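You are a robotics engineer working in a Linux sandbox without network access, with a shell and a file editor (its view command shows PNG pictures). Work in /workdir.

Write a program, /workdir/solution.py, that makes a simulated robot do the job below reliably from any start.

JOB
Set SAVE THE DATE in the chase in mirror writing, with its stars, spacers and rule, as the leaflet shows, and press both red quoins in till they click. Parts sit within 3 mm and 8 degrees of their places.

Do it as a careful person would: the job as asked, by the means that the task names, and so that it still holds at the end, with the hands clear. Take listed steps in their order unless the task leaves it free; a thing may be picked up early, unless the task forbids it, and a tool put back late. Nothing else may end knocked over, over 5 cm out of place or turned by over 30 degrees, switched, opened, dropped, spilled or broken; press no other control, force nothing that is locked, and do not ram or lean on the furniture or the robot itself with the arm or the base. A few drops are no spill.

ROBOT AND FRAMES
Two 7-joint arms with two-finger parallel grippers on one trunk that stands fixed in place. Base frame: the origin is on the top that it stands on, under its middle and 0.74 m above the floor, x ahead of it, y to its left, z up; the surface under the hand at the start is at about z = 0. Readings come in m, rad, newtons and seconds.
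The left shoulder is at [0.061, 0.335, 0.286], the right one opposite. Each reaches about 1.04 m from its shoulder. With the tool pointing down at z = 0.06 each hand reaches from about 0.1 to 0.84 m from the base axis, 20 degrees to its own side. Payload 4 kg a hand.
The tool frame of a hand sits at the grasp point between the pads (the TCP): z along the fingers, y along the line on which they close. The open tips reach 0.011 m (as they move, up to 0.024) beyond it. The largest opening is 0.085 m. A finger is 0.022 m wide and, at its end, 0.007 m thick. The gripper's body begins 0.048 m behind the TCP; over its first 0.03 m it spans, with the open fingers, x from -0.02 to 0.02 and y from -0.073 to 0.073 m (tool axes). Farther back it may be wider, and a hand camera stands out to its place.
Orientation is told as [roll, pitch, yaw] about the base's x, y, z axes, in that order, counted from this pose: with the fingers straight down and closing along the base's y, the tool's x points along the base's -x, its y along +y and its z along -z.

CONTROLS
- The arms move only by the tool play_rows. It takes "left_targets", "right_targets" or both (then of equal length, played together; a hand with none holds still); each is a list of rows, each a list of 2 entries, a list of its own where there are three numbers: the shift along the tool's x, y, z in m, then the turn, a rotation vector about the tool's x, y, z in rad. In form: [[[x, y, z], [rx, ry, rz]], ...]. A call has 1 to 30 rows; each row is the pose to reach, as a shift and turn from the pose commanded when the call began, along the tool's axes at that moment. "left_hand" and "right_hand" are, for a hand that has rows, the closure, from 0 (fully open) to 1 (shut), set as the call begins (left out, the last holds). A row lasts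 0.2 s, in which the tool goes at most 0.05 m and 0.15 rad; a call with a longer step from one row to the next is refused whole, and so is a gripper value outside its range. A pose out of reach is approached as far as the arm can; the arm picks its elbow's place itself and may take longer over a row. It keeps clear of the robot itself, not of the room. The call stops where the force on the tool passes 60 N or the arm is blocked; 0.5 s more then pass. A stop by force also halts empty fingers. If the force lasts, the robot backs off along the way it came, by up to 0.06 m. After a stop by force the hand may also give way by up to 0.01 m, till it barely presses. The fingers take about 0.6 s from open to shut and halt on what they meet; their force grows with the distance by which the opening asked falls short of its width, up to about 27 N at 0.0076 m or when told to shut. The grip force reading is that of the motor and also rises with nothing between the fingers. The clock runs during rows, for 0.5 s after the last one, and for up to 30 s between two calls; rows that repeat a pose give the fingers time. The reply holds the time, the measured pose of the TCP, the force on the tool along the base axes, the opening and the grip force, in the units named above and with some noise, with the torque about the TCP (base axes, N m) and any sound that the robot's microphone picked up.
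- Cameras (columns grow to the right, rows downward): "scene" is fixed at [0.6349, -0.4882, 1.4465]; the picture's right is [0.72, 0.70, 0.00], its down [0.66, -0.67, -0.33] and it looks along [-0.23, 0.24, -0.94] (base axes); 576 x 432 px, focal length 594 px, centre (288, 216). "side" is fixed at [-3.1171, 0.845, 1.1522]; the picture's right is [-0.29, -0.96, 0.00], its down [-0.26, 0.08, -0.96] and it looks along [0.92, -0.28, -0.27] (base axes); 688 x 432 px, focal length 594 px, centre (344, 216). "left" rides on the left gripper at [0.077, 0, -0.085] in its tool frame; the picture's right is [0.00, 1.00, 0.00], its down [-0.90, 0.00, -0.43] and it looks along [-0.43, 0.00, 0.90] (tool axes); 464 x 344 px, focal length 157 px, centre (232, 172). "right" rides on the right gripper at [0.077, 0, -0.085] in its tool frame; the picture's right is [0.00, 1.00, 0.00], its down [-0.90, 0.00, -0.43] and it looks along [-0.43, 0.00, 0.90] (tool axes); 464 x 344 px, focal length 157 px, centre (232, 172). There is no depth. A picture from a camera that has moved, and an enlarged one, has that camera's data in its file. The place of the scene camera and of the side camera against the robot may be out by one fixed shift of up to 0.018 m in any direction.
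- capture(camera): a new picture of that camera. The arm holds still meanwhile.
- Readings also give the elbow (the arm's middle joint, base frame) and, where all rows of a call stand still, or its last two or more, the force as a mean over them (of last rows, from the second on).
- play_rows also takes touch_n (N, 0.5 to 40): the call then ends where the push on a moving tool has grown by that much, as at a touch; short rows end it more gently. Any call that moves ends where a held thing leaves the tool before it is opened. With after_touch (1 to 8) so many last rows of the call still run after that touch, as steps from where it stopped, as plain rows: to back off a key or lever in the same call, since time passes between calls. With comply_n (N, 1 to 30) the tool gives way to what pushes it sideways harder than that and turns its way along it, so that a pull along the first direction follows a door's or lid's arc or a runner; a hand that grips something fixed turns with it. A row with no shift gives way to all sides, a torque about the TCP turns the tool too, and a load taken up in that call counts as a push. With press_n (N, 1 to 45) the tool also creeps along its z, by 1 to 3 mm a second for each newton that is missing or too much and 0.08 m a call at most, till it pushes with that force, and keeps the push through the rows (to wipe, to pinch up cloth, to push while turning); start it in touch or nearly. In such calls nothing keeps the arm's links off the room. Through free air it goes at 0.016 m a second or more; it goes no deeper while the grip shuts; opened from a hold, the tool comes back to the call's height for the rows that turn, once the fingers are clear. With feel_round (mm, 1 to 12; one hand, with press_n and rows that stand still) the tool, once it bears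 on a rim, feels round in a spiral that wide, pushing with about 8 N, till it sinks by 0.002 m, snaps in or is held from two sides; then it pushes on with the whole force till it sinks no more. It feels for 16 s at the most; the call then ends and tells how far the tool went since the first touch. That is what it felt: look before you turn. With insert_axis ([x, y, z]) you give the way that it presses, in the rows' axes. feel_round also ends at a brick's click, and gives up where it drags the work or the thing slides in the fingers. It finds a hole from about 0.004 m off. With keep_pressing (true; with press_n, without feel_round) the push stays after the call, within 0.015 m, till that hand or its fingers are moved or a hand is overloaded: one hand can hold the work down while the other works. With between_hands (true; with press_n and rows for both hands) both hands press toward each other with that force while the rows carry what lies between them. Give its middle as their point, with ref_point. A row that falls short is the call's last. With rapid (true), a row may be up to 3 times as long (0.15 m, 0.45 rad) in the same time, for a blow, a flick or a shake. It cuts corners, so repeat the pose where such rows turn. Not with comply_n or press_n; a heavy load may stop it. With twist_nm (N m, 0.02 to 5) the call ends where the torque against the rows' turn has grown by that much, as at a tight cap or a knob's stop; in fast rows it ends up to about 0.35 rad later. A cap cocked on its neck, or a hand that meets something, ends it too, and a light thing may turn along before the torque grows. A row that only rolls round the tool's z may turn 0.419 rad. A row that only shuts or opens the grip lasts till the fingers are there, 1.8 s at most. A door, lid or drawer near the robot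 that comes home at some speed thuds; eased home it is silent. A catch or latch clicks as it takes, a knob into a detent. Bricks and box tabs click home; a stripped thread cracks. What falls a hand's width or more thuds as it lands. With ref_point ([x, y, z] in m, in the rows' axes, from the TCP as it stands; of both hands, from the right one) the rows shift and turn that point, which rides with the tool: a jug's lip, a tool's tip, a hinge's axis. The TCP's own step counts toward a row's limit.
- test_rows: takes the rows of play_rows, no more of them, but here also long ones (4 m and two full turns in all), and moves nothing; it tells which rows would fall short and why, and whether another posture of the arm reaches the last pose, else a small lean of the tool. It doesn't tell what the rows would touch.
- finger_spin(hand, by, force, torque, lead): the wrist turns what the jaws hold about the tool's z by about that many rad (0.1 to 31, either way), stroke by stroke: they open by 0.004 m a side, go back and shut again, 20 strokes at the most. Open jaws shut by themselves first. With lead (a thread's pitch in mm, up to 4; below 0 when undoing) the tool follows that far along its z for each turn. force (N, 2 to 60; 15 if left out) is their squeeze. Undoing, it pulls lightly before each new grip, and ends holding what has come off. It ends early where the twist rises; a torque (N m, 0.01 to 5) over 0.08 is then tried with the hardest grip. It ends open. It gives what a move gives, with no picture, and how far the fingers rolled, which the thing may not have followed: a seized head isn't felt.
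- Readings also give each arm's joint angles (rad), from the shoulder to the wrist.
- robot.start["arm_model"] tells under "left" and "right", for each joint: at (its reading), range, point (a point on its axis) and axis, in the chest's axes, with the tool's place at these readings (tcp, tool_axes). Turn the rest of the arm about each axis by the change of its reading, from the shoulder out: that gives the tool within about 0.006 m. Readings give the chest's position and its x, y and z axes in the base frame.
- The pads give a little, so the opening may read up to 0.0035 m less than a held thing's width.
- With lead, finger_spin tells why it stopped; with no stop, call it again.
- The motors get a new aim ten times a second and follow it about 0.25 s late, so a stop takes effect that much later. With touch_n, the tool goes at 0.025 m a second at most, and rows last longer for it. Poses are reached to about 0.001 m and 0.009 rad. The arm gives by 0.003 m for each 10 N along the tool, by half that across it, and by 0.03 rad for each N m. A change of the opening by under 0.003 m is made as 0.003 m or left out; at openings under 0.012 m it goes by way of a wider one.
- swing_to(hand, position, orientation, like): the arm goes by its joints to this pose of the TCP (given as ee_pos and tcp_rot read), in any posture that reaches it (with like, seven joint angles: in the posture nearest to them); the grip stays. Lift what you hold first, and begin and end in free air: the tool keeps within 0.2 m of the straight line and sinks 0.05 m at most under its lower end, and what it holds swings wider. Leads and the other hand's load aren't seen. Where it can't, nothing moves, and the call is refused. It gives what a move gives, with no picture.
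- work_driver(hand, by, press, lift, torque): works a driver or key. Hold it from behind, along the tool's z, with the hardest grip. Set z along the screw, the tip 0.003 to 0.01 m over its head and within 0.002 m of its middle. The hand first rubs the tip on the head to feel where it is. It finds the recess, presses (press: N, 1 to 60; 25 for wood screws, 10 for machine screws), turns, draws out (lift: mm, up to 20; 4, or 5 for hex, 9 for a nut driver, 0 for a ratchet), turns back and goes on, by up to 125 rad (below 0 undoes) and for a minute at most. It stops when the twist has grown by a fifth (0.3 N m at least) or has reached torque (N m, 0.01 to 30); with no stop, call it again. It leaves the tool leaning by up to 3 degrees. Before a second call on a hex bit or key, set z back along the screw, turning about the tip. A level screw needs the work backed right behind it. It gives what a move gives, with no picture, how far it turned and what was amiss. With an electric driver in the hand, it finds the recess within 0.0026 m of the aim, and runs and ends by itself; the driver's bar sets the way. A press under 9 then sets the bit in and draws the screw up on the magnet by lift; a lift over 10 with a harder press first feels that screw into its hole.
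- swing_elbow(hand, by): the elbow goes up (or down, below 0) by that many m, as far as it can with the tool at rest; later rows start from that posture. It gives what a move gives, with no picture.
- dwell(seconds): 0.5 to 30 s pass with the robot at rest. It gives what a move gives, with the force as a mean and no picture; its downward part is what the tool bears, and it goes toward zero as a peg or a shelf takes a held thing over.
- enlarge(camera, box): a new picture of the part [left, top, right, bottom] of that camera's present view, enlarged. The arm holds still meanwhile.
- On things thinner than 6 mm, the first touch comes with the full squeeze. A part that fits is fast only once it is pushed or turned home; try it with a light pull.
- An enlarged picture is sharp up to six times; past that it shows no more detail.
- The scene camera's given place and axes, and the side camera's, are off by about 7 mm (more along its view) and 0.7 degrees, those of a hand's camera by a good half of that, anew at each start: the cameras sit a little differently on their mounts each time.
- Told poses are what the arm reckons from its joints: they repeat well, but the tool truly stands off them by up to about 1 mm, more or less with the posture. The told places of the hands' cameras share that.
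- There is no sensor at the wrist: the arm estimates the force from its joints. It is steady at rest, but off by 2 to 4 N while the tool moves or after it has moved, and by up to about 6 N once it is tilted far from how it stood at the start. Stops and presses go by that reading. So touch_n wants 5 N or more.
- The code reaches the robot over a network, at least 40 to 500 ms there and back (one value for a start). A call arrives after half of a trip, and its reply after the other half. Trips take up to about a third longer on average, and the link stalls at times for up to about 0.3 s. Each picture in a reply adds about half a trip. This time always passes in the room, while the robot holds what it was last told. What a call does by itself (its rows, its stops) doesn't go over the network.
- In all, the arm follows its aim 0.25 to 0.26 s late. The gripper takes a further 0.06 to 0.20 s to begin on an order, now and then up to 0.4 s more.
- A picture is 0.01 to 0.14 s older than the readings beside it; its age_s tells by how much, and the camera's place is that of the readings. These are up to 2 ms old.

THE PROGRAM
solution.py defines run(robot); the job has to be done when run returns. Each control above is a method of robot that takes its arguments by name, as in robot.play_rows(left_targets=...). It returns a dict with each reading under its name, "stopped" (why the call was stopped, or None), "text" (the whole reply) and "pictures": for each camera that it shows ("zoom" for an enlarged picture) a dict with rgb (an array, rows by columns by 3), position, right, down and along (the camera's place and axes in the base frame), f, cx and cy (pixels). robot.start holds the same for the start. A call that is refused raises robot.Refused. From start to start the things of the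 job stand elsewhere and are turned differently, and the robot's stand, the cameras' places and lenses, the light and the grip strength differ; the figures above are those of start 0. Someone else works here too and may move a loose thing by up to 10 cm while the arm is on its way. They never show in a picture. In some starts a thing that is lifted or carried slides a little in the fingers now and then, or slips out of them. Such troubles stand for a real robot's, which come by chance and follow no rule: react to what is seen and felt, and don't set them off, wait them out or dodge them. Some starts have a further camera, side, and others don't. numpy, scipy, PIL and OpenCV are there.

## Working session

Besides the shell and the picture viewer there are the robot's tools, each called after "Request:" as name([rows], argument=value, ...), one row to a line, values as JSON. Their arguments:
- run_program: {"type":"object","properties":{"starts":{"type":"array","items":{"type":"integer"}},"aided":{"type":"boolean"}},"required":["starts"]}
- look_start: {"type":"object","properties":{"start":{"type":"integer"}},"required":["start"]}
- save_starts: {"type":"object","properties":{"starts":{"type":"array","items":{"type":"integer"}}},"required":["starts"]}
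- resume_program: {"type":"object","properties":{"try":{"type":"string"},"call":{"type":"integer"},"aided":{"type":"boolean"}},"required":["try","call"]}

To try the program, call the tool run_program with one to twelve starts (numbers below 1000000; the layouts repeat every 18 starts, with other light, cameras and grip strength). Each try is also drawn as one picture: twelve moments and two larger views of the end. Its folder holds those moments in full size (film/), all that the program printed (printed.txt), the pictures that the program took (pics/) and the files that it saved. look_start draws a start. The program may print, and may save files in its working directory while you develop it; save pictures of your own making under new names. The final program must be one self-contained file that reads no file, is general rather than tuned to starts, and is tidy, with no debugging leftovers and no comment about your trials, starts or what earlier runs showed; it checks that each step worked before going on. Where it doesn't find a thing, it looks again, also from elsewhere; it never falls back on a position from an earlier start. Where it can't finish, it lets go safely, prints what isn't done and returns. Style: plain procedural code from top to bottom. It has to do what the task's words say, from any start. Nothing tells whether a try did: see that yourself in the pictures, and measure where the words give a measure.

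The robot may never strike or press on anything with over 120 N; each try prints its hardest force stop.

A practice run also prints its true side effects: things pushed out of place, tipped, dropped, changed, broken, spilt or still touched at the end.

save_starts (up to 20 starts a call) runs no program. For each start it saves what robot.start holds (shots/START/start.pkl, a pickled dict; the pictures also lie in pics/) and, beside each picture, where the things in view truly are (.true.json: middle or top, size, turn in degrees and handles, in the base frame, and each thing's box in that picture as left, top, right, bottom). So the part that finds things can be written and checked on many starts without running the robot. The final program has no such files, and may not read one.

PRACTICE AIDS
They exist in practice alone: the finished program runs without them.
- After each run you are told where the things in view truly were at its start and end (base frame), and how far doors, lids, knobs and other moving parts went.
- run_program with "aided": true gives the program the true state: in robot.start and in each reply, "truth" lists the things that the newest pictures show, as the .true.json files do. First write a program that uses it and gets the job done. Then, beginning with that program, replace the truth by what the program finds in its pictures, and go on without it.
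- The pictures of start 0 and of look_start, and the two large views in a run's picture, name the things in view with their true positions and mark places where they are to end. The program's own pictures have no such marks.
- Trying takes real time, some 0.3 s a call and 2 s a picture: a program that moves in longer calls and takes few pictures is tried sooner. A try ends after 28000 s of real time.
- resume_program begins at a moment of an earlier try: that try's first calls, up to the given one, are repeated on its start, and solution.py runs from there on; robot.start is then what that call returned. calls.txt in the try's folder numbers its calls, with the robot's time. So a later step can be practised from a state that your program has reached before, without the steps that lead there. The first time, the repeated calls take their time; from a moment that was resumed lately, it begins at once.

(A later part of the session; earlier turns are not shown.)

```bash
cd /workdir && cat src/d_move.py
```

```text
# ------------------------------------------------------------------------------------ moving

def note(world, reply):
    """Keeps the readings of a reply."""
    world.readings = reply
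    for line in reply["text"].splitlines():
        if not re.match("left_|right_|clock|chest|head pan|(left|right) joints allow|a touch in row", line) and "as much as was asked" not in line:  #D
            print(("! " if line.startswith("heard") else "  ") + f"{reply['clock']} {line[:200]}")  #D
        for sound in re.findall("snap|click|pop", line) if line.startswith("heard") else []:
            world.clicked = sound != "pop"
    for hand in SIDE:
        roll, pitch, yaw = reply[f"{hand}_tcp_rot"]
        world.tools[hand] = tool_pose(reply[f"{hand}_ee_pos"], yaw, pitch, roll)
    return reply


def tool_of(world):
    return world.tools[world.hand]


def reading(world, name):
    return world.readings[f"{world.hand}_{name}"]


def follow(world, reply):
    """Keeps the readings after a move and makes sure of the held part. Gives the reason for a stop."""
    note(world, reply)
    if held := world.held:
        world.trail = [(tool_of(world) @ held.pose)[:3, 3]] + world.trail[:1]
        if reading(world, "grip_width") < held.width / 2:
            world.held = None
            raise Mishap(f"the {held.kind} has slipped out of the fingers")
    return reply["stopped"]


def play(world, poses, opening=None, **options):
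    """Leads the working hand through the poses. Gives the reason if it was stopped."""
    if opening is not None:
        options[f"{world.hand}_hand"] = max(1 - opening / FULL_OPENING, 0)
    options[f"{world.hand}_targets"] = [row(tool_of(world), goal) for goal in poses]
    return follow(world, world.robot.play_rows(**options))


def move(world, goal, step=0.04, opening=None):
    """Goes straight to a pose through free air. Where the arm gets no farther, it goes back."""
    while True:
        start = tool_of(world)
        poses = glide(world.hand, start, goal, step)
        batch = poses[:20]
        if stopped := play(world, batch + batch[-1:], opening):
            world.blocked = True
            raise Mishap(stopped)
        shift, turn = np.linalg.norm(row(tool_of(world), batch[-1]), axis=1)
        if shift > 0.006 or turn > 0.05:
            print(f"  short {np.round(batch[-1][:3, 3], 3)} at {np.round(tool_of(world)[:3, 3], 3)} {shift:.3f} {turn:.3f} q {reading(world, 'joint angles')} F {reading(world, 'wrist_force')}")  #D
            world.blocked = True
            play(world, glide(world.hand, tool_of(world), start, step)[:30])
            raise Mishap("the arm falls short")
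        if len(poses) == len(batch):
            return


def feel(world, goal, force, step=0.004):
    """Goes slowly toward a pose close by. Tells whether a touch ended the move."""
    poses = glide(world.hand, tool_of(world), goal, max(step, math.dist(tool_of(world)[:3, 3], goal[:3, 3]) / 25))
    return play(world, poses, touch_n=force) is not None


def sink(world, goal, force):
    """Lowers the held part toward a pose below where it will bear, and leaves it barely pressing."""
    if not feel(world, goal, force, 0.002):
        print(f"  no touch {(tool_of(world)[2, 3] - goal[2, 3]) * 1000:.1f}")  #D
        play(world, [raised(tool_of(world), tool_of(world)[2, 3] - goal[2, 3])])


def set_fingers(world, opening):
    play(world, [tool_of(world)] * 2, opening)
    return reading(world, "grip_width")


def intrusion(world, tool):
    """How far the hand, its camera or the wrist come too close to what stands round the open ground."""
    points = apply(tool, [(0, 0, 0), (0, -0.07, -0.06), (0, 0.07, -0.06), CAMERA, (0, 0, -0.15), (0, 0, -0.3)])
    return max(*[0.05, 0.0, 0.0, 0.025, 0.055, 0.055] - look_up(world.room, points), 0)


def burden(world, hand, tool):
    """How awkward a pose is for an arm, what stands about and the parked arm included."""
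    idle = world.parking["left" if hand == "right" else "right"]
    gap = math.dist(apply(tool, (0, 0, -WRIST_TO_TCP))[:2], idle[:2])
    return strain(hand, tool) + 40 * intrusion(world, tool) + 10 * max(0.3 - gap, 0) + 200 * max(0.16 - gap, 0)


def route(world, goal):
    """The poses to head for: the goal, after a detour if the straight way intrudes anywhere."""
    hand, start = world.hand, tool_of(world)

    def cost(goals):
        poses = [tool for a, b in zip([start] + goals, goals) for tool in glide(hand, a, b, 0.04)]
        return max(max(intrusion(world, tool), 0.03 * (leeway(tool) < 0)) for tool in poses) + 0.0002 * len(poses)

    if cost([goal]) < max(intrusion(world, start), intrusion(world, goal)) + 0.015:
        return [goal]
    z = max(start[2, 3], goal[2, 3])
    spots = MAP_POINTS[::15, ::15][world.room[::15, ::15] > 0.08]
    detours = [facing(hand, (x, y, z), twist(hand, end)) for x, y, _ in spots for end in (start, goal)]
    return min([[goal]] + [[via, goal] for via in detours if strain(hand, via) < np.inf], key=cost)


def swing(world, goal):
    """Goes by the joints to a pose high above the table, ending with the elbow up."""
    yaw, pitch, roll = angles(goal)
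    try:
        reply = world.robot.swing_to(hand=world.hand, position=goal[:3, 3].tolist(),
                                     orientation=[roll, pitch, yaw], like=posture(world.hand, goal))
    except world.robot.Refused:
        print("! swing refused")  #D
        move(world, goal)
    else:
        if stopped := follow(world, reply):
            raise Mishap(stopped)


def lean_to(world, goal):
    """Changes the lean of the hand on the spot. Led through a large change, the arm would stick its
    elbow out sideways, so it makes that by the joints."""
    if np.linalg.norm(row(tool_of(world), goal)[1]) > 0.25:
        swing(world, goal)
        print(f"   leant {np.round(angles(goal)[1:], 2)} err {np.round(np.array(row(goal, tool_of(world))) * 1000).tolist()} q {reading(world, 'joint angles')} at {world.readings['clock']}")  #D
    else:
        move(world, goal)


def rise(world, height=SWING_HEIGHT):
    """Lifts the hand straight up to a height, and takes most of the lean out of it."""
    high = raised(tool_of(world), max(height - tool_of(world)[2, 3], 0))
    move(world, within_reach(world.hand, high), 0.015)
    lean_to(world, within_reach(world.hand, straightened(high), 0))


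def above(world, hand, tool):
    """A high pose near another one, from which the arm can swing clear of everything."""
    turn = np.clip(twist(hand, tool), -2.4, 2.4)
    for x, y in np.linspace(tool[:2, 3], (0.36, 0.08 * SIDE[hand]), 13):
        high = facing(hand, (x, y, 0.32), turn)
        easy = 0.32 < math.dist((x, y), SHOULDER[hand][:2]) < 0.52 and SIDE[hand] * y > -0.06
        if easy and look_up(world.room, (x, y)) > 0.14:
            break
    return high


def roll_to(world, turn):
    """Turns the hand about its own axis to a given twist, as far as it goes."""
    while abs(change := twist(world.hand, tool_of(world)) - turn) > 0.3:
        start = tool_of(world)
        rolls = np.linspace(0, np.clip(change, -2.8, 2.8), 9)[1:]
        stopped = play(world, [start @ pose(yaw=roll) for roll in rolls])
        if stopped or np.allclose(tool_of(world), start, atol=0.1):
            return


def park(world):
    """Takes the working hand up and aside, out of the other one's way."""
    hand = world.hand
    if hand is not None:
        if tool_of(world)[2, 3] < 0.3:
            move(world, above(world, hand, tool_of(world)))
        swing(world, facing(hand, world.parking[hand], np.clip(twist(hand, tool_of(world)), -2.4, 2.4)))
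        world.hand = None


def unblock(world):
    """Frees an arm that has got no farther: goes up as far as it can and swings to an easy pose."""
    world.blocked = False
    follow(world, world.robot.swing_elbow(hand=world.hand, by=0.3))
    start = tool_of(world)
    play(world, [raised(start, z) for z in np.linspace(0, max(0.25 - start[2, 3], 0), 9)[1:]])
    if tool_of(world)[2, 3] > SWING_HEIGHT:
        swing(world, facing(world.hand, (0.38, 0.12 * SIDE[world.hand], 0.32), twist(world.hand, start) / 2))


def bring_in(world, hand, goal):
    """Swings a hand from its parking place to a high pose, once the other one is parked."""
    park(world)
    world.hand = hand
    roll_to(world, twist(hand, goal))
    swing(world, goal)


def travel(world, hand, goal, step=0.04, opening=None):
    """Brings a hand to a pose above the work, with the other one out of the way."""
    if world.blocked:
        unblock(world)
    if world.hand != hand:
        bring_in(world, hand, above(world, hand, goal))
    for waypoint in route(world, goal):
        move(world, waypoint, step, opening)
    sag = SHOULDER[hand][2] + UPPER_ARM * math.cos(posture(hand, goal)[1]) - reading(world, "elbow")[2]
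    print(f"   travel {hand} {np.round(goal[:3, 3], 3)} sag {sag:.3f} q {reading(world, 'joint angles')}")  #D
    if sag > 0.03:
        follow(world, world.robot.swing_elbow(hand=hand, by=float(sag)))


# ----------------------------------------------------------------------------------- looking

def look(world, points=None):
    """A view by the working hand's camera, enlarged to the given points."""
    hand, camera = world.hand, world.cameras[world.hand]
    if points is None:
        picture = world.robot.capture(camera=hand)["pictures"][hand]
    else:
        camera.pose = tool_of(world) @ camera.on_tool @ camera.mount
        pixels = np.clip(project(camera, points), 0, camera.size)
        low, high = pixels.min(axis=0), pixels.max(axis=0)
        size = camera.size * max(*(high - low) / camera.size, 1 / 6)
        corner = np.clip((low + high - size) / 2, 0, camera.size - size)
        box = np.round([*corner, *(corner + size)]).astype(int).tolist()
        picture = world.robot.enlarge(camera=hand, box=box)["pictures"]["zoom"]
    return make_view(picture, camera.mount, camera.gains)


def credible(world, parts):
    """The parts, less those seen off the open ground or where a closer look has already shown nothing."""
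    return [part for part in parts if look_up(world.room, part.pose[:3, 3]) > 0.015
            and all(part.kind != kind or apart(part.pose, place) > 0.006 for kind, place in world.mirages)]


def remember(world, parts):
    """Takes newly seen parts into the list of loose ones, in place of what was thought to be there."""
    for part in credible(world, parts):
        former = [old for old in world.loose if apart(old.pose, part.pose) < 0.013]
        if part.kind in SYMMETRIC:
            # A part that looks the same both ways up is taken to stand as it did, or as the letters by it.
            like = ([old for old in former if old.kind == part.kind]
                    or [other for other in parts + world.loose
                        if other.kind not in SYMMETRIC and apart(other.pose, part.pose) < 0.15])
            if sum(other.pose[:2, 0] @ part.pose[:2, 0] for other in like) < 0:
                part.pose = part.pose @ HALF_TURN
        world.loose = [old for old in world.loose if all(old is not gone for gone in former)] + [part]


def note_rule(world, place):
    if place is not None:
        world.loose = [part for part in world.loose if part.kind != "rule"]
        remember(world, [SimpleNamespace(kind="rule", pose=place)])


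def forget(world, place):
    world.loose = [part for part in world.loose if apart(part.pose, place) > 0.005]


def calibrate(world, hand, tray):
    """Works out how a hand's camera sits on it, from views of a tray at several turns and heights."""
    camera = world.cameras[hand]
    views, spots, sights = [], [], []
    sense = np.copysign(1, twist(hand, world.tools[hand]))
    for turn, aside, z in ((1.5, 0, 0.19), (0.7, 0.05, 0.10), (0, -0.07, 0.17), (0, 0.07, 0.17),
                           (-0.7, -0.05, 0.10), (-1.5, 0, 0.19)):
        tool = facing(hand, (*tray[:2], z), sense * turn) @ pose((-0.04, aside, 0))
        with suppress(Mishap):
            travel(world, hand, within_reach(hand, tool, margin=0.03), opening=FULL_OPENING)
        views.append(look(world, corners(pose(tray), 1.45 * z, 1.45 * z)))
        for block in find_blocks(views[-1], tray, 0.16, world.chase, free=(0, 1, 2, 5)):
            middle = block.pose[:3, 3]
            known = [k for k, spot in enumerate(spots) if math.dist(spot, middle) < 0.028]
            sights.append((views[-1], known[0] if known else len(spots), project(views[-1], middle)))
            spots += [] if known else [middle]
    if len(sights) - len(spots) < 8:
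        return False

    def misses(unknowns):
        mount = twisted(np.eye(4), unknowns[:6])
        for view in views:
            view.pose = view.told @ mount
        points = np.c_[unknowns[6:].reshape(-1, 2), np.array(spots)[:, 2]]
        errors = [(project(view, points[k]) - pixel) * view.pose[2, 3] / view.f for view, k, pixel in sights]
        return np.r_[np.ravel(errors), 0.03 * unknowns[:6]]

    result = least_squares(misses, np.r_[np.zeros(6), np.array(spots)[:, :2].ravel()],
                           loss="cauchy", f_scale=0.0005, x_scale=0.001)
    print(f"calibrated {hand} {np.round(result.x[:6] * 1000, 2)} median {np.median(np.abs(result.fun)) * 1000:.3f} sights {len(sights)} spots {len(spots)}")  #D
    if np.median(np.abs(misses(result.x))) > 0.0005:
        return False
    camera.mount = twisted(np.eye(4), result.x[:6])
    for view in views:
        remember(world, find_blocks(view, tray, 0.16, world.chase))
    return True


def map_ground(world, table):
    """Maps how far each point lies inside the open ground, and inside bare table or a tray's floor."""
    def inside(area):
        return MAP_PITCH * (ndimage.distance_transform_edt(area) - ndimage.distance_transform_edt(~area))

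    chase = on_chase(world.chase, MAP_POINTS)
    trays = np.any([tray.area for tray in world.trays], axis=0)
    ground = cv2.morphologyEx((table | chase | trays).astype(np.uint8), cv2.MORPH_CLOSE, disc(7))
    labels, _ = ndimage.label(cv2.morphologyEx(ground, cv2.MORPH_OPEN, disc(3)))
    ground = labels == labels[chase].max()
    world.room = inside(ground)
    world.floors = {0.0: inside(table & ground & ~trays), TRAY_FLOOR: inside(trays) - RIM_WIDTH}
    for (hand, side), y in product(SIDE.items(), (0.30, 0.35, 0.40, 0.45)):
        if look_up(world.room, (0.35, side * y)) > 0.12:
            world.parking[hand] = (0.35, side * y, 0.48)


def scenery(world, margin, without=None):
    """A map of the heights of the trays, the chase and the known parts, all widened by a margin."""
    inside = cv2.resize(world.floors[TRAY_FLOOR], None, fx=4, fy=4)
    on_rim = np.abs(inside + RIM_WIDTH / 2) < RIM_WIDTH / 2 + margin
    heights = np.select([on_rim, inside > -margin], [TRAY_RIM, TRAY_FLOOR])
    boxes = [(world.chase, CHASE_SIZE, margin, CHASE_TOP)]
    boxes += [(world.chase @ pose((0, y, 0)), size, -margin, CHANNEL_FLOOR) for y, *size in CHANNELS]
    for frame, parts in ((world.chase, world.done), (np.eye(4), world.loose)):
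        boxes += [(frame @ part.pose, size_of(part.kind)[:2], margin, (frame @ part.pose)[2, 3] + RELIEF)
                  for part in parts if part is not without]
    for frame, size, growth, height in boxes:
        if min(size) + 2 * growth > 0:
            cv2.fillConvexPoly(heights, cells(heights, corners(frame, *np.add(size, 2 * growth))), height)
    return heights


def raise_hands(world):
    """Lifts both hands clear, parks them elbow up and balances their cameras' colours."""
    for hand in sorted(SIDE, key=lambda hand: -SIDE[hand] * world.tools[hand][1, 3]):
        world.hand = hand
        start = tool_of(world)
        play(world, [raised(start, z) for z in np.linspace(0, max(0.38 - start[2, 3], 0), 9)[1:]], FULL_OPENING)
        note(world, world.robot.swing_elbow(hand=hand, by=0.3))
        swing(world, facing(hand, world.parking[hand], -1.3 * SIDE[hand]))
        world.cameras[hand].gains = colour_gains(look(world))
    world.hand = None


def lookouts():
    """The hands and the poses from which the whole table is in view."""
    return [(hand, tool_pose((x, y, 0.44), np.pi)) for hand, x, y in
            (("left", 0.31, 0.03), ("right", 0.31, -0.06), ("left", 0.24, -0.04), ("right", 0.40, 0.02))]


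def take_stock(world, views):
    """Notes the chase, the trays, the rule and the open ground from views of the whole table."""
    table = np.zeros(MAP_POINTS.shape[:2], bool)
    world.trays, chases = [], []
    for hand, view in views:
        view.pose = view.told @ world.cameras[hand].mount
        table |= surfaces(map_view(view, 0))[0]
        world.trays += [new for new in find_trays(view)
                        if all(math.dist(new.middle, old.middle) > 0.1 for old in world.trays)]
        chases.append(find_chase(view))
    world.chase = next((chase for chase in chases if chase is not None), world.chase)
    if world.chase is not None and world.trays:
        map_ground(world, table)
        for _, view in views:
            note_rule(world, find_rule(view))


def survey(world):
    """Looks over the table from above, and calibrates both cameras on the blocks in the trays."""
    views = []
    for hand, tool in lookouts():
        bring_in(world, hand, tool)
        views.append((hand, look(world)))
        take_stock(world, views)
        if world.chase is not None and len(world.trays) > 1:
            break
    if world.chase is None or not world.trays:
        raise Stuck("the chase or the trays are nowhere to be seen")
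    for hand in sorted(SIDE, key=lambda hand: hand != world.hand):
        trays = sorted(world.trays, key=lambda tray: math.dist(tray.middle, SHOULDER[hand]))
        if not any(calibrate(world, hand, tray.middle) for tray in trays[:1] + trays):
            raise Stuck(f"the {hand} camera does not show the blocks clearly")
    take_stock(world, views)
    print("chase", np.round(world.chase[:3, 3], 4), np.degrees(heading(world.chase)), "trays", [np.round(t.middle, 3) for t in world.trays], world.parking)  #D
    print("loose", " ".join(f"{p.kind}({p.pose[0, 3]:.3f},{p.pose[1, 3]:.3f},{np.degrees(heading(p.pose)):.0f})" for p in world.loose))  #D


def vantage(world, hand, wanted):
    """The pose nearest to a wanted one from which a hand can safely look, and how poor it is."""
    options = []
    for share in (0, 0.15, 0.3):
        inward = pose([*share * (np.array([0.33, 0.1 * SIDE[hand]]) - wanted[:2, 3]), 0])
        tool = within_reach(hand, inward @ wanted, 0.02)
        options.append((burden(world, hand, tool) + 200 * intrusion(world, tool) + 30 * apart(tool, wanted), tool))
    return min(options, key=lambda option: option[0])


def look_from(world, plans, points):
    """Views of some points from the cheapest of several plans, each a hand and its wanted poses."""
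    def cost(plan):
        hand, tools = plan
        change = 0.5 * (hand != world.hand) + 0.15 * abs(twist(hand, tools[0]) - twist(hand, world.tools[hand]))
        return np.mean([min(vantage(world, hand, tool)[0], 20) for tool in tools]) + change

    hand, tools = min(plans, key=cost)
    views = []
    for poorness, tool in (vantage(world, hand, tool) for tool in tools):
        if poorness < 10:
            with suppress(Mishap):
                travel(world, hand, tool, opening=FULL_OPENING)
                views.append(look(world, points))
    return views


def look_down(world, point, height, size):
    """A view of a square of ground from straight above, in a list that is empty if it is out of reach."""
    plans = [(hand, [facing(hand, (*point[:2], height), turn) @ pose((-0.3 * height, 0, 0))])
             for hand, turn in product(SIDE, np.linspace(-2.4, 2.4, 13))]
    return look_from(world, plans, corners(pose((*point[:2], BODY)), size, size))


def look_round(world, point, height, size):
    """Views of a square of ground from four sides."""
    plans = []
    for hand, turn, sense in product(SIDE, np.linspace(-1.8, 1.8, 7), (-1, 1)):
        tools = [facing(hand, (*point[:2], height), turn + sense * more) @ pose((-0.055, aside * height, 0))
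                 for more, aside in ((-0.8, 0.85), (-0.8, -0.85), (0.8, -0.85), (0.8, 0.85))]
        plans.append((hand, tools))
    return look_from(world, plans, corners(pose((*point[:2], BODY)), size, size))


def inspect(world, kind, point):
    """Looks from all sides for a part near a point, other than the known ones. Gives the likeliest
    pose with its score, and whether the part stands upright there on the table or in a tray."""
    views, seen = look_down(world, point, 0.21, 0.24), []
    for view in views:
        seen = find_blocks(view, point, 0.15, world.chase)
        rough = find_rule(view, point[:2], (0.4, 0.4)) if kind == "rule" else None
        if rough is not None and look_up(world.floors[TRAY_FLOOR], rough[:3, 3]) < -RIM_WIDTH - 0.008:
            seen.append(SimpleNamespace(kind=kind, pose=fit_rule(view, rough)[0]))
    strangers = [part.pose for part in credible(world, seen) if part.kind == kind
                 and all(old.kind != kind or apart(old.pose, part.pose) > 0.008 for old in world.loose)]
    remember(world, [part for part in seen if all(part.pose is not other for other in strangers)])
    for place in strangers:
        forget(world, place)
    point = min([place[:3, 3] for place in strangers] or [point], key=lambda other: math.dist(other, point))
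    for _ in range(2):
        views += look_round(world, point, *((0.19, 0.25) if kind == "rule" else (0.12, 0.15)))
        found, score = None, 0
        if len(views) > 2:
            found, score = find_body(views, kind, point, scenery(world, -0.0045), strangers)
        print(f"! inspect {kind} at {np.round(point[:2], 3)} views {len(views)} score {score:.2f} " + ("" if found is None else f"pos {np.round(found[:3, 3], 3)} up {np.round(found[2, :3], 2)} strangers {[np.round(s[:3, 3], 3).tolist() for s in strangers]}"))  #D
        if score < LIKELY or math.dist(found[:2, 3], point[:2]) < 0.05:
            break
        point, views = found[:3, 3], []
    for place in strangers if score > LIKELY else []:
        if math.dist(place[:3, 3], found[:3, 3]) < 0.004 and found[2, 2] > 0.997:
            return SimpleNamespace(kind=kind, pose=place, score=1, standing=True)
    return SimpleNamespace(kind=kind, pose=found, score=score, standing=False)


def search(world, kind):
    """Looks for a stray part: where it was last, then, if one of its kind is still unaccounted
    for, in the trays and all over the open ground. Gives it, or None."""
    points, sightings = list(world.trail), []
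    if sum(part.kind == kind for part in world.loose + world.done) < sum(place.kind == kind for place in forme()):
        last = (points or [world.chase[:3, 3]])[0]
        others = list(MAP_POINTS[10::35, 10::35][world.room[10::35, 10::35] > 0.05])
        others.sort(key=lambda point: math.dist(point, last))
        near = 4 * bool(points)
        points += others[:near] + [tray.middle for tray in world.trays] + others[near:]
    for k, point in enumerate(points):
        if all(math.dist(point[:2], former[:2]) > 0.04 for former in points[:k]):
            sightings.append(inspect(world, kind, point))
            if sightings[-1].score > CERTAIN:
                return sightings[-1]
    if any(part.kind == kind for part in world.loose):
        return None
    return max((part for part in sightings if part.score > LIKELY), key=lambda part: part.score, default=None)
```

```bash
cd /workdir && cat src/e_plan.py
```

```text
# ---------------------------------------------------------------------------------- planning

# A grip tells which hand takes a part of which kind at which pose, the grasp (the tool's pose in the
# part's frame), the part's size across the fingers, their opening before they shut, and a cost. It has
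# a spot if the part is first to be stood there instead of going to its place, and then also a hindrance:
# the share of the cost that comes from lack of room and from earlier failures.

def forme():
    """The places in the chase, in the order in which the leaflet fills them."""
    z = CHANNEL_FLOOR + BODY - CHASE_TOP
    places, quoins = [], []
    for y, kinds in ROWS:
        x = CHANNEL_END
        for kind in kinds:
            places.append(SimpleNamespace(kind=kind, pose=pose((x - WIDTH[kind] / 2, y, z))))
            x -= WIDTH[kind]
        quoins.append(SimpleNamespace(kind="quoin", pose=pose(((x - CHANNEL_END) / 2, y, z))))
    return places + [SimpleNamespace(kind="rule", pose=pose((0, 0, z)))] + quoins


def lifted(place):
    """The pose of a part at the height at which it is carried."""
    return raised(place, CARRY_HEIGHT + BODY - place[2, 3])


def grasp_pose(kind, turn, lean):
    """The tool's pose in the frame of a part, with the pads kept back from its leading face."""
    tool = tool_pose((0, 0, PAD * abs(math.sin(lean)) - BITE), turn, lean) @ pose((0, 0, -TIP))
    lead = PAD * math.cos(lean) + BITE * max(math.tan(lean * math.cos(turn)), 0)
    return pose((min(WIDTH[kind] / 2 - 0.001 - lead, 0), 0, 0)) @ tool


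def effort(world, hand, place, grasp):
    """How awkward it is for a hand to hold a part at a pose, and above it."""
    return max(burden(world, hand, place @ grasp), strain(hand, lifted(place) @ grasp))


def finger_points(opening):
    """Points on the ends of the opened fingers, and on the way that they close."""
    return np.array([(x, side * (opening / 2 + y), TIP) for x in np.linspace(-PAD, PAD, 5)
                     for side in (-1, 1) for y in np.linspace(-FINGER_SLACK, 0.008, 4)])


def finger_room(world, grip):
    """The gap between the opened fingers and the chase or the nearest other part."""
    fingers = apply(grip.pose @ grip.grasp, finger_points(grip.opening))
    neighbours = [part for part in world.loose if 0.005 < apart(part.pose, grip.pose) < 0.1]
    boxes = [(part.pose, size_of(part.kind)[:2]) for part in neighbours]
    return min((np.abs(apply(np.linalg.inv(place), fingers))[:, :2] - np.divide(size, 2)).max(axis=1).min()
               for place, size in boxes + [(world.chase, CHASE_SIZE)])


def setbacks(world, hand, tool):
    """The cost of a grip for being like those that have failed at the same spot."""
    tips = pose((0, 0, TIP))
    return sum(2 + 2 * (hand == other and np.allclose(tool, old, atol=0.12)) for other, old in world.tried
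               if apart(tool @ tips, old @ tips) < 0.012 and abs(tool[:3, 1] @ old[:3, 1]) > 0.9)


def grips_for(world, kind, place):
    """The ways in which either hand can hold an upright part at a pose, cheapest first."""
    options = []
    for hand, turn, lean in product(SIDE, (0, np.pi), np.linspace(-0.35, 0.35, 15)):
        grasp = grasp_pose(kind, turn, lean)
        cost = effort(world, hand, place, grasp) + 8 * abs(lean) + setbacks(world, hand, place @ grasp) / 2
        options.append(SimpleNamespace(kind=kind, hand=hand, grasp=grasp, across=DEPTH[kind],
                                       opening=DEPTH[kind] + 2 * FINGER_SLACK,
                                       stance=pose((0, 0, BODY)), cost=cost, spot=None))
    return sorted((grip for grip in options if grip.cost < np.inf), key=lambda grip: grip.cost)


def direct_grips(world, part, target):
    """The ways to carry an upright part straight to its place."""
    options = []
    for flip in [np.eye(4)] + [HALF_TURN] * (part.kind in PLAIN):
        for grip in grips_for(world, part.kind, target):
            grip.pose = part.pose @ flip
            room = finger_room(world, grip)
            grip.cost += (effort(world, grip.hand, grip.pose, grip.grasp) + 0.2 * (grip.hand != world.hand)
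                          + 500 * max(0.003 - room, 0) + 10 * (room < 0.0007)
                          + setbacks(world, grip.hand, grip.pose @ grip.grasp))
            options.append(grip)
    return options


@lru_cache(None)
def hand_points(opening):
    """Points on the fingers and round the gripper, its camera and the wrist."""
    turns = np.linspace(0, 2 * np.pi, 24, endpoint=False)
    sections = [(0, 0.016, opening / 2 + 0.03, z) for z in np.arange(-0.04, 0, 0.012)]
    sections += [(0, 0.028, 0.08, z) for z in np.arange(-0.07, -0.04, 0.012)]
    sections += [(0, 0.045 - 0.05 * z, 0.065, z) for z in np.arange(-0.32, -0.075, 0.012)]
    sections += [(CAMERA[0], 0.025, 0.025, CAMERA[2] + z) for z in (-0.015, 0, 0.015)]
    rings = [np.c_[x + a * np.cos(turns), b * np.sin(turns), np.full(24, z)] for x, a, b, z in sections]
    return np.concatenate(rings + [finger_points(opening) - [0, 0, back] for back in (0, 0.008, 0.016)])


def scraping(maps, tool, opening):
    """The cost of a pose for touching the scenery, as mapped true to size and widened."""
    points = apply(tool, hand_points(opening))
    tight, wide = (look_up(heights, points) + 0.001 - points[:, 2] for heights in maps)
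    return 12 * (tight.max() > 0) + 100 * tight.clip(0).sum() + 1.5 * (wide.max() > 0)


def stages(kind, tool, back):
    """The poses that lead to a leaning one: high above it, leaning there, and a way back from it."""
    behind = tool @ pose((0, 0, -back))
    high = raised(behind, max(SWING_HEIGHT + 0.06 * (kind == "rule") - behind[2, 3], 0))
    return [straightened(high), high, behind]


def leaning_effort(world, hand, kind, tool):
    """How awkward it is for a hand to get to a pose that may lean far, and perhaps toward a wall."""
    if strain(hand, tool) == np.inf:
        return np.inf
    return (max(burden(world, hand, each) for each in stages(kind, tool, 0.03) + [tool])
            + min(800 * intrusion(world, tool), 12) + 10 * max(0.4 - posture(hand, tool)[5], 0))


def lean_cost(tool):
    """The cost of a pose for leaning; the hand can lean far only with its camera on top."""
    _, pitch, _ = angles(tool)
    if tool[2, 2] > -0.3 or abs(tool[2, 1]) > 0.65 or pitch < -0.62:
        return np.inf
    return abs(pitch) + 4 * abs(tool[2, 1]) + 10 * max(pitch - 1.1, -0.5 - pitch, 0)


def turns_to_go(kind, up):
    """How many more times a part has to be turned over in the hand when this axis of it points up."""
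    _, y, z = np.round(up)
    if z == 1 or (z and kind == "spacer"):
        return 0
    return 2 if z or (y and kind == "rule") else 1


@lru_cache(None)
def holds(kind):
    """The ways to hold a part so as to stand it on any of its faces. Each has the tool's pose in
    the part's frame, and as its stance the part's pose over the spot where it is stood."""
    size = size_of(kind)
    pad = np.array(list(product(np.arange(-0.01, 0.011, 0.002), [0], TIP - np.arange(0.001, 0.025, 0.002))))
    options = []
    aims = [(lean, 0) for lean in np.arange(-0.6, 1.25, 0.1)] + [(0, -0.004), (0, 0.004)]
    for turn, (lean, aside), back in product(CUBE_TURNS, aims, (-0.001, 0.002, 0.005, 0.008)):
        length, across, height = np.abs(turn) @ size
        stance = joined(turn, (0, 0, height / 2)) @ pose((0, 0, BODY - size[2] / 2))
        tool = tool_pose((aside, 0, height / 2), 0, lean) @ pose((0, 0, -TIP - back))
        x, _, z = apply(tool, pad).T
        cover = np.mean((np.abs(x) < length / 2) & (z < height))
        if across < 0.05 and z.min() > 0.002 and cover > 0.08:
            cost = lean_cost(tool) + 20 * max(0.3 - cover, 0) + 50 * abs(aside)
            options.append(SimpleNamespace(kind=kind, grasp=np.linalg.inv(stance) @ tool, across=across,
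                                           opening=across + 2 * FINGER_SLACK, stance=stance,
                                           steps=turns_to_go(kind, turn[2]), cost=cost))
    return options


def free_spots(world, kind, near):
    """Places on the table and in the trays with room for a part, at several headings, and not yet tried."""
    radius = max(WIDTH[kind] / 2 + 0.015, 0.036)
    points = [point + [0, 0, z] for z, room in world.floors.items() if not (z and kind == "rule")
              for point in MAP_POINTS[::5, ::5][room[::5, ::5] > radius]]
    points = [point for point in points if not on_chase(world.chase, point, radius)
              and all(math.dist(point[:2], part.pose[:2, 3]) > radius + WIDTH[part.kind] / 2 + 0.006
                      for part in world.loose)]
    used = world.spots + [place for _, place in world.mirages]
    fresh = [point for point in points if all(math.dist(point[:2], place[:2, 3]) > 0.04 for place in used)]
    points = sorted(fresh or points, key=lambda point: math.dist(point[:2], near[:2, 3]))
    turns = np.arange(12) * np.pi / 6 + world.random.uniform(0, 0.5)
    return [pose(point, yaw) for point in points[::max(len(points) // 100, 1)] for yaw in turns]


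def best_spot(world, grip, near, onward=None):
    """The cost and the free spot of the easiest way to stand a held part down. Given a function
    that tells the cost of going on from there, it counts that in."""
    maps = [scenery(world, margin) for margin in (0.002, 0.008)]
    options = []
    for spot in free_spots(world, grip.kind, near):
        cost = 3 * apart(spot, near) + 20 * max(0.12 - leeway(spot @ DOWN), 0) + world.random.uniform(0, 0.3)
        options.append((cost + leaning_effort(world, grip.hand, grip.kind, spot @ grip.stance @ grip.grasp), spot))
    best = np.inf, None
    for cost, spot in sorted(options, key=lambda option: option[0]):
        if cost < best[0]:
            cost += scraping(maps, spot @ grip.stance @ grip.grasp, grip.across + 2 * FINGER_SLACK)
        if cost < best[0] and onward:
            cost += onward(spot @ grip.stance, maps)
        if cost < best[0]:
            best = cost, spot
    return best


def onward_cost(world, grip, target):
    """A function that tells how awkward the next grip will be, once the part stands at a pose."""
    placings = grips_for(world, grip.kind, target)[:6]
    turnings = [hold for hold in holds(grip.kind)
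                if hold.steps < grip.steps and lean_cost(grip.stance @ hold.grasp) < np.inf][::3]

    def to_place(place, _):
        return min([20] + [each.cost + effort(world, each.hand, place, each.grasp) for each in placings])

    def to_turn(place, maps):
        return min([6] + [scraping(maps, place @ hold.grasp, hold.opening)
                          + min(leaning_effort(world, hand, grip.kind, place @ hold.grasp) for hand in SIDE)
                          for hold in turnings])

    return to_turn if grip.steps else to_place


def relay_grips(world, part, target):
    """The best few ways to carry a part to a free spot, so that it gets nearer to standing upright
    there and can be taken on to its place. Where there is little room, the fingers open less."""
    maps = [scenery(world, margin, without=part) for margin in (0, 0.003)]
    options = []
    for hold in holds(part.kind):
        tool = part.pose @ hold.grasp
        if (cost := hold.cost + lean_cost(tool) + (8 + 3 * len(world.spots)) * hold.steps) < np.inf:
            scrape, opening = min((scraping(maps, tool, opening) + risk, opening)
                                  for opening, risk in ((hold.opening, 0), (hold.across + 0.003, 3)))
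            for hand in SIDE:
                grip = SimpleNamespace(**vars(hold), hand=hand, pose=part.pose)
                grip.opening, grip.hindrance = opening, scrape + setbacks(world, hand, tool)
                grip.cost = cost + grip.hindrance + leaning_effort(world, hand, part.kind, tool)
                options.append(grip)
    chosen = []
    for grip in sorted(options, key=lambda grip: grip.cost):
        if grip.cost < min((other.cost for other in chosen), default=np.inf) and len(chosen) < 6 and not any(
                other.hand == grip.hand and np.allclose(other.stance, grip.stance) for other in chosen):
            cost, grip.spot = best_spot(world, grip, part.pose, onward_cost(world, grip, target))
            grip.cost += cost
            chosen.append(grip)
    return chosen


def choose_grip(world, place, stray=None):
    """Which loose part is to fill a place and how to take it, or how to pick up a stray one.
    Gives None if the stray one cannot be gripped as it lies."""
    target = world.chase @ place.pose
    parts = [stray] if stray else [part for part in world.loose if part.kind == place.kind]
    if not parts:
        raise Stuck(f"no {place.kind} is to be found")
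    options = [] if stray else [grip for part in parts for grip in direct_grips(world, part, target)]
    if min((grip.cost for grip in options), default=np.inf) > 5:
        options += [grip for part in parts for grip in relay_grips(world, part, target)]
    options = [grip for grip in options if grip.cost < np.inf]
    if not options and not stray:
        raise Stuck(f"there is no way to bring the {place.kind} to its place")
    return min(options, key=lambda grip: grip.cost + 2 * (grip.spot is not None), default=None)


def pressing_pose(world, top, turns=(0, np.pi / 2, np.pi, -np.pi / 2)):
    """The hand and the pose in which its shut fingertips rest on a part's top, kept back from its +x side."""
    options = []
    for hand, turn, lean in product(SIDE, turns, np.linspace(-0.35, 0.35, 15)):
        tips = tool_pose((0, 0, 0), turn, lean)
        points = apply(tips, np.c_[rectangle(2 * PAD, 0.014), np.zeros(4)])
        lowest = points[points[:, 2] < points[:, 2].min() + 0.001].mean(axis=0)
        grasp = pose(-lowest - [max((points - lowest)[:, 0].max() - 0.0055, 0), 0, 0]) @ tips @ pose((0, 0, -TIP))
        change = 1 if hand != world.hand else 0.2 * abs(twist(hand, top @ grasp) - twist(hand, tool_of(world)))
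        options.append((effort(world, hand, top, grasp) + 15 * abs(lean) + change, hand, top @ grasp))
    return min(options, key=lambda option: option[0])[1:]


def roomward(world, points):
    """The shift over the table that takes the points of a body farthest from what stands higher than they."""
    maps = [scenery(world, margin) for margin in (0.001, 0.006, 0.011, 0.016)]
    shifts = [pose(yaw=turn)[:3, 0] * length
              for turn in np.arange(16) * np.pi / 8 for length in (0.01, 0.018, 0.026)]
    return min(shifts, key=lambda shift: sum(
        (look_up(heights, points + share * shift) - points[:, 2]).clip(0).sum()
        for heights in maps for share in (0.5, 1)) + 0.1 * np.linalg.norm(shift))
```

```bash
cd /workdir && cat src/f_job.py
```

```text
# ---------------------------------------------------------------------------------- handling

def sight(world, kind, expected):
    """Looks closely for a loose part where it is expected. Gives its pose, or None."""
    if kind == "rule":
        view = look(world, corners(expected, 0.16, 0.06))
        rough = find_rule(view, expected[:2, 3], (0.24, 0.24))
        found, support = (None, 0) if rough is None else fit_rule(view, rough)
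        seen = [SimpleNamespace(kind="rule", pose=found)] if support > 0.5 else []
    else:
        seen = find_blocks(look(world, corners(expected, 0.06, 0.06)), expected[:3, 3], 0.04, world.chase)
    stale = [part for part in world.loose if apart(part.pose, expected) < 0.005]
    remember(world, seen)
    world.loose = [part for part in world.loose if all(part is not old for old in stale)]
    for part in seen:
        if part.kind == kind and apart(part.pose, expected) < 0.03:
            reverse = kind in SYMMETRIC and part.pose[:2, 0] @ expected[:2, 0] < 0
            return part.pose @ HALF_TURN if reverse else part.pose
    return None


def close_on(world, grip):
    """Feels the last of the way to a part and shuts the fingers on it."""
    start, goal = tool_of(world), grip.pose @ grip.grasp
    forget(world, grip.pose)
    world.trail = [grip.pose[:3, 3]]
    if feel(world, goal, 9) or row(tool_of(world), goal)[0][2] > 0.003:
        move(world, start, 0.015)
        raise Mishap(f"the fingers met something above the {grip.kind}")
    width = set_fingers(world, 0)
    print(f"  gripped {width} for {grip.across:.4f} err {np.round(np.array(row(goal, tool_of(world))) * 1000, 1).tolist()}")  #D
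    if abs(width + 0.001 - grip.across) > (0.0035 if grip.spot is None else 0.0065):
        set_fingers(world, max(width, grip.across) + 2 * FINGER_SLACK)
        move(world, start, 0.015)
        raise Mishap(f"the fingers did not close on the {grip.kind}")
    world.held = SimpleNamespace(**vars(grip) | {"pose": np.linalg.inv(tool_of(world)) @ grip.pose}, width=width)
    world.held.pose[1, 3] -= apply(world.held.pose, (0, 0, size_of(grip.kind)[2] / 2 - BODY))[1]


def take(world, grip):
    """Picks up an upright part, after a last look at it."""
    travel(world, grip.hand, lifted(grip.pose) @ grip.grasp, opening=grip.opening)
    found = sight(world, grip.kind, grip.pose)
    if found is None:
        world.mirages.append((grip.kind, grip.pose))
        world.trail = [grip.pose[:3, 3]]
        raise Mishap(f"the {grip.kind} is not where it was")
    print(f"  seen {grip.kind} off {np.round((np.linalg.inv(grip.pose) @ found)[:3, 3] * 1000, 1)} turn {np.degrees(wrap(heading(found) - heading(grip.pose))):.1f}")  #D
    if apart(found, grip.pose) > 0.015 or abs(wrap(heading(found) - heading(grip.pose))) > 0.15:
        raise Mishap(f"the {grip.kind} has moved")
    if apart(found, grip.pose) > 0.003:
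        move(world, lifted(found) @ grip.grasp)
    grip.pose = found
    close_on(world, grip)
    move(world, lifted(found) @ grip.grasp, 0.015)


def locate_chase(world):
    """Measures where the chase is, from higher up if it is not seen where it was."""
    def fitted(guess):
        view = look(world, corners(guess, *np.add(CHASE_SIZE, 0.02)))
        return view, fit(view, "chase", guess, reaches=(0.008, 0.004, 0.002, 0.001))[0]

    view, found = fitted(world.chase)
    print(f"  chase off {np.round((np.linalg.inv(world.chase) @ found)[:2, 3] * 1000, 2)} turn {np.degrees(wrap(heading(found) - heading(world.chase))):.2f}")  #D
    if not shows_chase(view, found):
        start = tool_of(world)
        move(world, above(world, world.hand, start), 0.03)
        found = find_chase(look(world))
        print(f"! chase doubted {None if found is None else np.round(row(world.chase, found), 4).tolist()}")  #D
        if found is None:
            raise Mishap("the chase is not to be seen")
        world.chase = found
        move(world, start, 0.03)
        found = fitted(found)[1]
    world.chase = found


def centred(view, place, centres):
    """The pose of a held part, moved across the view to where the jaws have had the last letters."""
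    if not centres:
        return place
    aside = np.median(centres[-3:]) - apply(np.linalg.inv(view.pose), place[:3, 3])[0]
    return pose(aside * view.pose[:3, 0]) @ place


def locate_held(world):
    """Measures how the part sits in the fingers, where it may have sunk and tilted."""
    held, centres = world.held, world.centres[world.hand]
    expected = tool_of(world) @ held.pose
    size = (0.15, 0.02) if held.kind == "rule" else (0.04, 0.04)
    view = look(world, corners(raised(expected, -0.003), *size))
    expected = centred(view, expected, centres)
    if held.kind == "rule":
        found, support = fit_rule(view, expected)
    else:
        starts = [raised(expected, -sunk) @ pose((0, aside, 0)) for sunk in np.arange(-0.0015, 0.007, 0.0015)
                  for aside in ((0,) if centres else (-0.001, 0, 0.001))]
        found, support = max((fit(view, held.kind, start, (1, 2, 5), (0.001, 0.0007)) for start in starts),
                             key=lambda result: result[1])
    if held.kind not in PLAIN:
        tilted, more = fit(view, held.kind, found, (0, 1, 2, 4, 5))
        print(f"  tilted {np.round(np.array(row(expected, tilted)) * 1000, 1).tolist()} support {more:.2f}")  #D
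        if more > support + 0.08 and (support < 0.4 or abs(row(found, tilted)[1][1]) > 0.06):
            found, support = tilted, more
        if support < 0.4:
            raise Mishap(f"the {held.kind} is not seen in the fingers")
        centres.append(apply(np.linalg.inv(view.pose), found[:3, 3])[0])
    print(f"  held {np.round(np.array(row(expected, found)) * 1000, 1).tolist()} support {support:.2f} in view x {(np.linalg.inv(view.pose) @ found)[0, 3] * 1000:.2f}")  #D
    held.pose = np.linalg.inv(tool_of(world)) @ centred(view, found if support >= 0.4 else expected, centres)


def holding_at(world, place):
    """The tool pose that has the held part at a pose."""
    return place @ np.linalg.inv(world.held.pose)


def held_error(world, place):
    """The shift and the turn by which the held part is off a pose."""
    return np.array(row(place, tool_of(world) @ world.held.pose))


def let_go(world, away):
    """Opens the fingers a little and draws them off the part, to a pose."""
    held, world.held = world.held, None
    world.trail = world.trail[:1]
    set_fingers(world, held.width + 0.009)
    move(world, away, 0.02)


def lower(world, entry, seated):
    """Lowers the held part into the chase till it is no higher than seated above its place.
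    Where it catches on the rim, it is tried a little to either side."""
    for aside in (0, 0.001, -0.001, 0.002, -0.002):
        aim = entry @ pose((0, aside, 0))
        mouth = raised(aim, CHASE_TOP - CHANNEL_FLOOR + 0.003)
        if feel(world, holding_at(world, mouth), 9) and held_error(world, mouth)[0, 2] > 0.002:
            raise Mishap(f"something is in the way of the {world.held.kind}")
        print(f"  mouth {np.round(held_error(world, mouth) * 1000, 1).tolist()}")  #D
        sink(world, holding_at(world, raised(aim, -0.005)), 7)
        for _ in range(3):
            height = held_error(world, entry)[0, 2]
            print(f"  down {np.round(held_error(world, entry) * 1000, 1).tolist()} F {reading(world, 'wrist_force')}")  #D
            if height < seated:
                return
            sink(world, raised(tool_of(world), -height - 0.005), 11)
            if held_error(world, entry)[0, 2] > max(height - 0.0005, seated):
                print(f"  stays {np.round(held_error(world, entry) * 1000, 1).tolist()}")  #D
                break
        move(world, raised(tool_of(world), CHASE_TOP - CHANNEL_FLOOR + 0.003 - held_error(world, entry)[0, 2]))
    raise Mishap(f"the {world.held.kind} does not go in")


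def put(world, place):
    """Sets the held part into the chase, a little short of its place, and slides it home.
    With each new try it goes in farther back, in case its neighbour has been pushed along."""
    slides = place.kind not in ("rule", "quoin")
    world.entries += 1
    gap = pose((-min(0.004 * world.entries, 0.012) * slides, 0, 0))
    for _ in range(3):
        former = world.chase
        travel(world, world.hand, holding_at(world, lifted(former @ place.pose @ gap)), 0.03)
        locate_chase(world)
        if apart(former @ place.pose, world.chase @ place.pose) < 0.008:
            break
    locate_held(world)
    world.clicked = False
    home = world.chase @ place.pose
    lower(world, home @ gap, 0.0075 if place.kind == "quoin" else 0.004)
    if slides:
        start = raised(tool_of(world), 0.001)
        goal = pose(home[:3, 0] * (0.001 - held_error(world, home)[0, 0])) @ start
        play(world, [start] + glide(world.hand, start, goal, 0.0015), touch_n=9)
        print(f"  slid {np.round(held_error(world, home) * 1000, 1).tolist()} F {reading(world, 'wrist_force')}")  #D
    let_go(world, raised(tool_of(world), 0.04))


def matches(kind, found, home):
    """Whether a part at a pose is in its place. A quoin may still stand proud of it."""
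    print(f"  check {kind} {np.round(np.array(row(home, found)) * 1000, 1).tolist()}")  #D
    if kind == "quoin":
        found = raised(found, -np.clip(found[2, 3] - home[2, 3], 0, QUOIN_TAPER))
    flips = [np.eye(4)] + [HALF_TURN] * (kind in SYMMETRIC)
    return any(np.all(np.linalg.norm(row(home, found @ flip), axis=1) < [0.0027, 0.11]) for flip in flips)


def stands_at(view, kind, home):
    """Whether the view shows a part in its place."""
    found, support = fit_rule(view, home) if kind == "rule" else fit(view, kind, home)
    print(f"  support {kind} {support:.2f}")  #D
    return support > (0.35 if kind in SYMMETRIC else 0.5) and matches(kind, found, home)


def check(world, place):
    """Looks whether a part stands in its place, a second time from higher up if need be."""
    for again in (False, True):
        if again:
            move(world, within_reach(world.hand, raised(tool_of(world), 0.04), 0.01), opening=0.06)
            locate_chase(world)
        home = world.chase @ place.pose
        if stands_at(look(world, corners(home, WIDTH[place.kind] + 0.035, 0.05)), place.kind, home):
            return
    raise Mishap(f"the {place.kind} is not seen in its place")


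def press(world, place):
    """Presses a quoin in with the shut fingertips, harder each time, till it clicks."""
    hand, goal = pressing_pose(world, world.chase @ place.pose)
    if hand != world.hand:
        travel(world, hand, raised(goal, 0.04), opening=0.04)
        locate_chase(world)
        hand, goal = pressing_pose(world, world.chase @ place.pose)
    travel(world, hand, raised(goal, 0.04), opening=0)
    for force in (22, 30, 38):
        move(world, raised(goal, 0.01))
        heights = [*np.arange(0.008, -0.0005 * force - 0.006, -0.0015), -0.01, 0.01]
        play(world, [raised(goal, height) for height in heights], touch_n=force, after_touch=2)
        print(f"  press {force} z {(tool_of(world)[2, 3] - goal[2, 3]) * 1000:.1f} clicked {world.clicked}")  #D
        if world.clicked:
            break
    move(world, raised(goal, 0.03))
    set_fingers(world, 0.04)
    if not world.clicked:
        raise Mishap("the quoin does not click")


def lead_in(world, hand, poses, opening=None):
    """Brings a hand through the stages that lead to a leaning pose."""
    straight, high, behind = poses
    travel(world, hand, straight, 0.03, opening)
    lean_to(world, high)
    move(world, behind, 0.02)
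    print(f"   led in {np.round(angles(behind)[1:], 2)} q {reading(world, 'joint angles')} nominal {np.round(posture(hand, behind), 2)}")  #D


def set_down(world, spot):
    """Stands the held part on a free spot."""
    kind, tool = world.held.kind, holding_at(world, spot @ world.held.stance)
    world.spots.append(spot)
    lead_in(world, world.hand, stages(kind, raised(tool, 0.04), 0))
    sink(world, raised(tool, -0.004), 7)
    print(f"  set down {np.round(np.array(row(tool, tool_of(world))) * 1000, 1).tolist()} z {(tool_of(world)[2, 3] - tool[2, 3]) * 1000:.1f} q {reading(world, 'joint angles')}")  #D
    _, high, behind = stages(kind, tool_of(world), 0.03)
    let_go(world, behind)
    rise(world, high[2, 3])


def relay(world, grip):
    """Picks up a part, whichever way it lies, and stands it on a free spot."""
    poses = stages(grip.kind, grip.pose @ grip.grasp, 0.03)
    lead_in(world, grip.hand, poses, grip.opening)
    close_on(world, grip)
    rise(world, poses[0][2, 3])
    set_down(world, grip.spot)


def drag(world, part):
    """Draws a hemmed-in part toward more room, with the shut fingertips pressed on its top."""
    body = solid(part.kind)
    points = apply(part.pose @ pose((0, 0, -BODY / 2)), (body.on_edges @ body.vertices).reshape(-1, 3))
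    x, y = max((part.pose[:2, :3] * size_of(part.kind)).T, key=np.linalg.norm)
    top = pose((*points.mean(axis=0)[:2], points[:, 2].max()), math.atan2(y, x))
    forget(world, part.pose)
    shift = roomward(world, points)
    hand, goal = pressing_pose(world, top, (0, np.pi))
    world.trail = [top[:3, 3] + shift]
    travel(world, hand, raised(goal, 0.04), opening=0)
    move(world, raised(goal, 0.012))
    touched = feel(world, raised(goal, -np.ptp(points[:, 2])), 6, 0.003)
    print(f"! drag {np.round(shift, 3)} touched {touched} z {(tool_of(world)[2, 3] - goal[2, 3]) * 1000:.1f}")  #D
    if touched:
        play(world, glide(hand, tool_of(world), pose(shift) @ tool_of(world), 0.002), press_n=8)
    rise(world)


def recover(world):
    """After a mishap: lifts the hand clear and puts down what it still holds."""
    if world.blocked:
        unblock(world)
    if world.hand:
        rise(world)
    if world.held:
        cost, spot = best_spot(world, world.held, tool_of(world))
        if cost == np.inf:
            raise Stuck(f"there is no room to put the {world.held.kind} down")
        set_down(world, spot)


# ----------------------------------------------------------------------------------- the job

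def advance(world, place):
    """Takes the next step toward filling a place. Tells whether it is filled."""
    kind, home, stray = place.kind, world.chase @ place.pose, None
    if world.trail or all(part.kind != kind for part in world.loose):
        stray = search(world, kind)
        world.trail = [stray.pose[:3, 3]] if stray and not stray.standing else []
        if stray and stray.standing:
            remember(world, [stray])
            stray = None
        elif stray and matches(kind, stray.pose, home):
            if kind == "quoin" and not world.clicked:
                press(world, place)
            return True
    grip = choose_grip(world, place, stray)
    if grip is None or (grip.spot is not None and grip.hindrance > 6 + 3 * world.drags):
        print(f"! hindrance {grip and grip.hindrance}")  #D
        world.drags += 1
        drag(world, stray or grip)
        return False
    world.drags = 0
    print(("! " if grip.spot is not None else "") + f"{kind}: {grip.hand} cost {grip.cost:.2f} pick {np.round(angles(grip.pose @ grip.grasp)[1:], 2)} twist {twist(grip.hand, grip.pose @ grip.grasp):.1f} clock {world.readings['clock']}" + ("" if grip.spot is None else f" relay steps {grip.steps} to {np.round(grip.spot[:3, 3], 3)} lean {angles(grip.stance @ grip.grasp)[1]:.2f} twist {twist(grip.hand, grip.spot @ grip.stance @ grip.grasp):.1f}"))  #D
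    world.tried.append((grip.hand, grip.pose @ grip.grasp))
    if grip.spot is not None:
        relay(world, grip)
        return False
    take(world, grip)
    world.tried.append((grip.hand, home @ grip.grasp))
    put(world, place)
    if kind == "quoin":
        press(world, place)
    check(world, place)
    return True


def start_afresh(world):
    """Clears what is remembered of the attempts at one place."""
    world.trail = []  # where a part that may have gone astray was last
    world.tried = []  # the hands and poses that have been used
    world.spots = []  # the spots on which the part has been stood
    world.mirages = []  # the kinds and poses that a closer look has not borne out
    world.entries = 0  # how often the part has been brought to its place
    world.drags = 0  # how often it has been dragged since the last grip
    world.clicked = False


def fill(world, place):
    """Brings a part of the right kind to a place, trying again after each mishap."""
    mishap = None
    for _ in range(24):
        try:
            if mishap:
                recover(world)
            mishap = None
            if advance(world, place):
                world.done.append(place)
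                start_afresh(world)
                return
        except (Mishap, world.robot.Refused) as reason:
            print(f"! mishap at {world.readings['clock']}: {reason}")  #D
            mishap = reason
    raise Stuck(f"the {place.kind} cannot be set: {mishap or 'it does not come to stand upright'}")


def review(world):
    """Looks over the forme from above. Gives the places that are not filled as they should be."""
    doubtful = world.done
    for x in (0.04, -0.04, 0):
        for view in look_down(world, apply(world.chase, (x, 0, 0)), 0.15, 0.21) if doubtful else []:
            chase = fit(view, "chase", world.chase, reaches=(0.004, 0.002, 0.001))[0]
            doubtful = [place for place in doubtful if not stands_at(view, place.kind, chase @ place.pose)]
    return doubtful


def withdraw(world):
    """Puts down what is still held and takes the hands clear of the work."""
    for _ in range(3):
        with suppress(Mishap, Stuck, world.robot.Refused):
            recover(world)
            park(world)
            return


def new_world(robot):
    """All that is known about the robot and the work."""
    world = SimpleNamespace(
        robot=robot, tools={}, cameras={}, random=np.random.default_rng(0),
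        hand=None,  # the hand at work, while the other one is parked
        parking={hand: (0.35, 0.25 * side, 0.48) for hand, side in SIDE.items()},
        held=None,  # the grip on the part in the fingers, with the part's pose in the tool's frame
        centres={hand: [] for hand in SIDE},  # where each camera has seen letters between the jaws
        chase=None, trays=[], room=None, floors=None,
        loose=[],  # the parts that stand upright off the chase
        done=[],  # the places that are filled
        blocked=False)
    start_afresh(world)
    note(world, robot.start)
    for hand in SIDE:
        camera = make_view(robot.start["pictures"][hand], np.eye(4), 1)
        camera.on_tool = np.linalg.inv(world.tools[hand]) @ camera.told
        camera.size = np.array(camera.rgb.shape[1::-1])
        camera.mount, camera.gains = np.eye(4), 1
        world.cameras[hand] = camera
    return world


def run(robot):
    """Does the job, and says what is left of it if it cannot be finished."""
    world = new_world(robot)
    places, amiss = forme(), []
    try:
        raise_hands(world)
        survey(world)
        for place in places:
            fill(world, place)
        amiss = review(world)
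    except (Mishap, Stuck, robot.Refused) as reason:
        print(f"Not done, or not checked: {reason}")
    withdraw(world)
    for place in amiss + places[len(world.done):]:
        print(f"Not done: the {place.kind} at {np.round(place.pose[:2, 3], 3)} in the chase")
```

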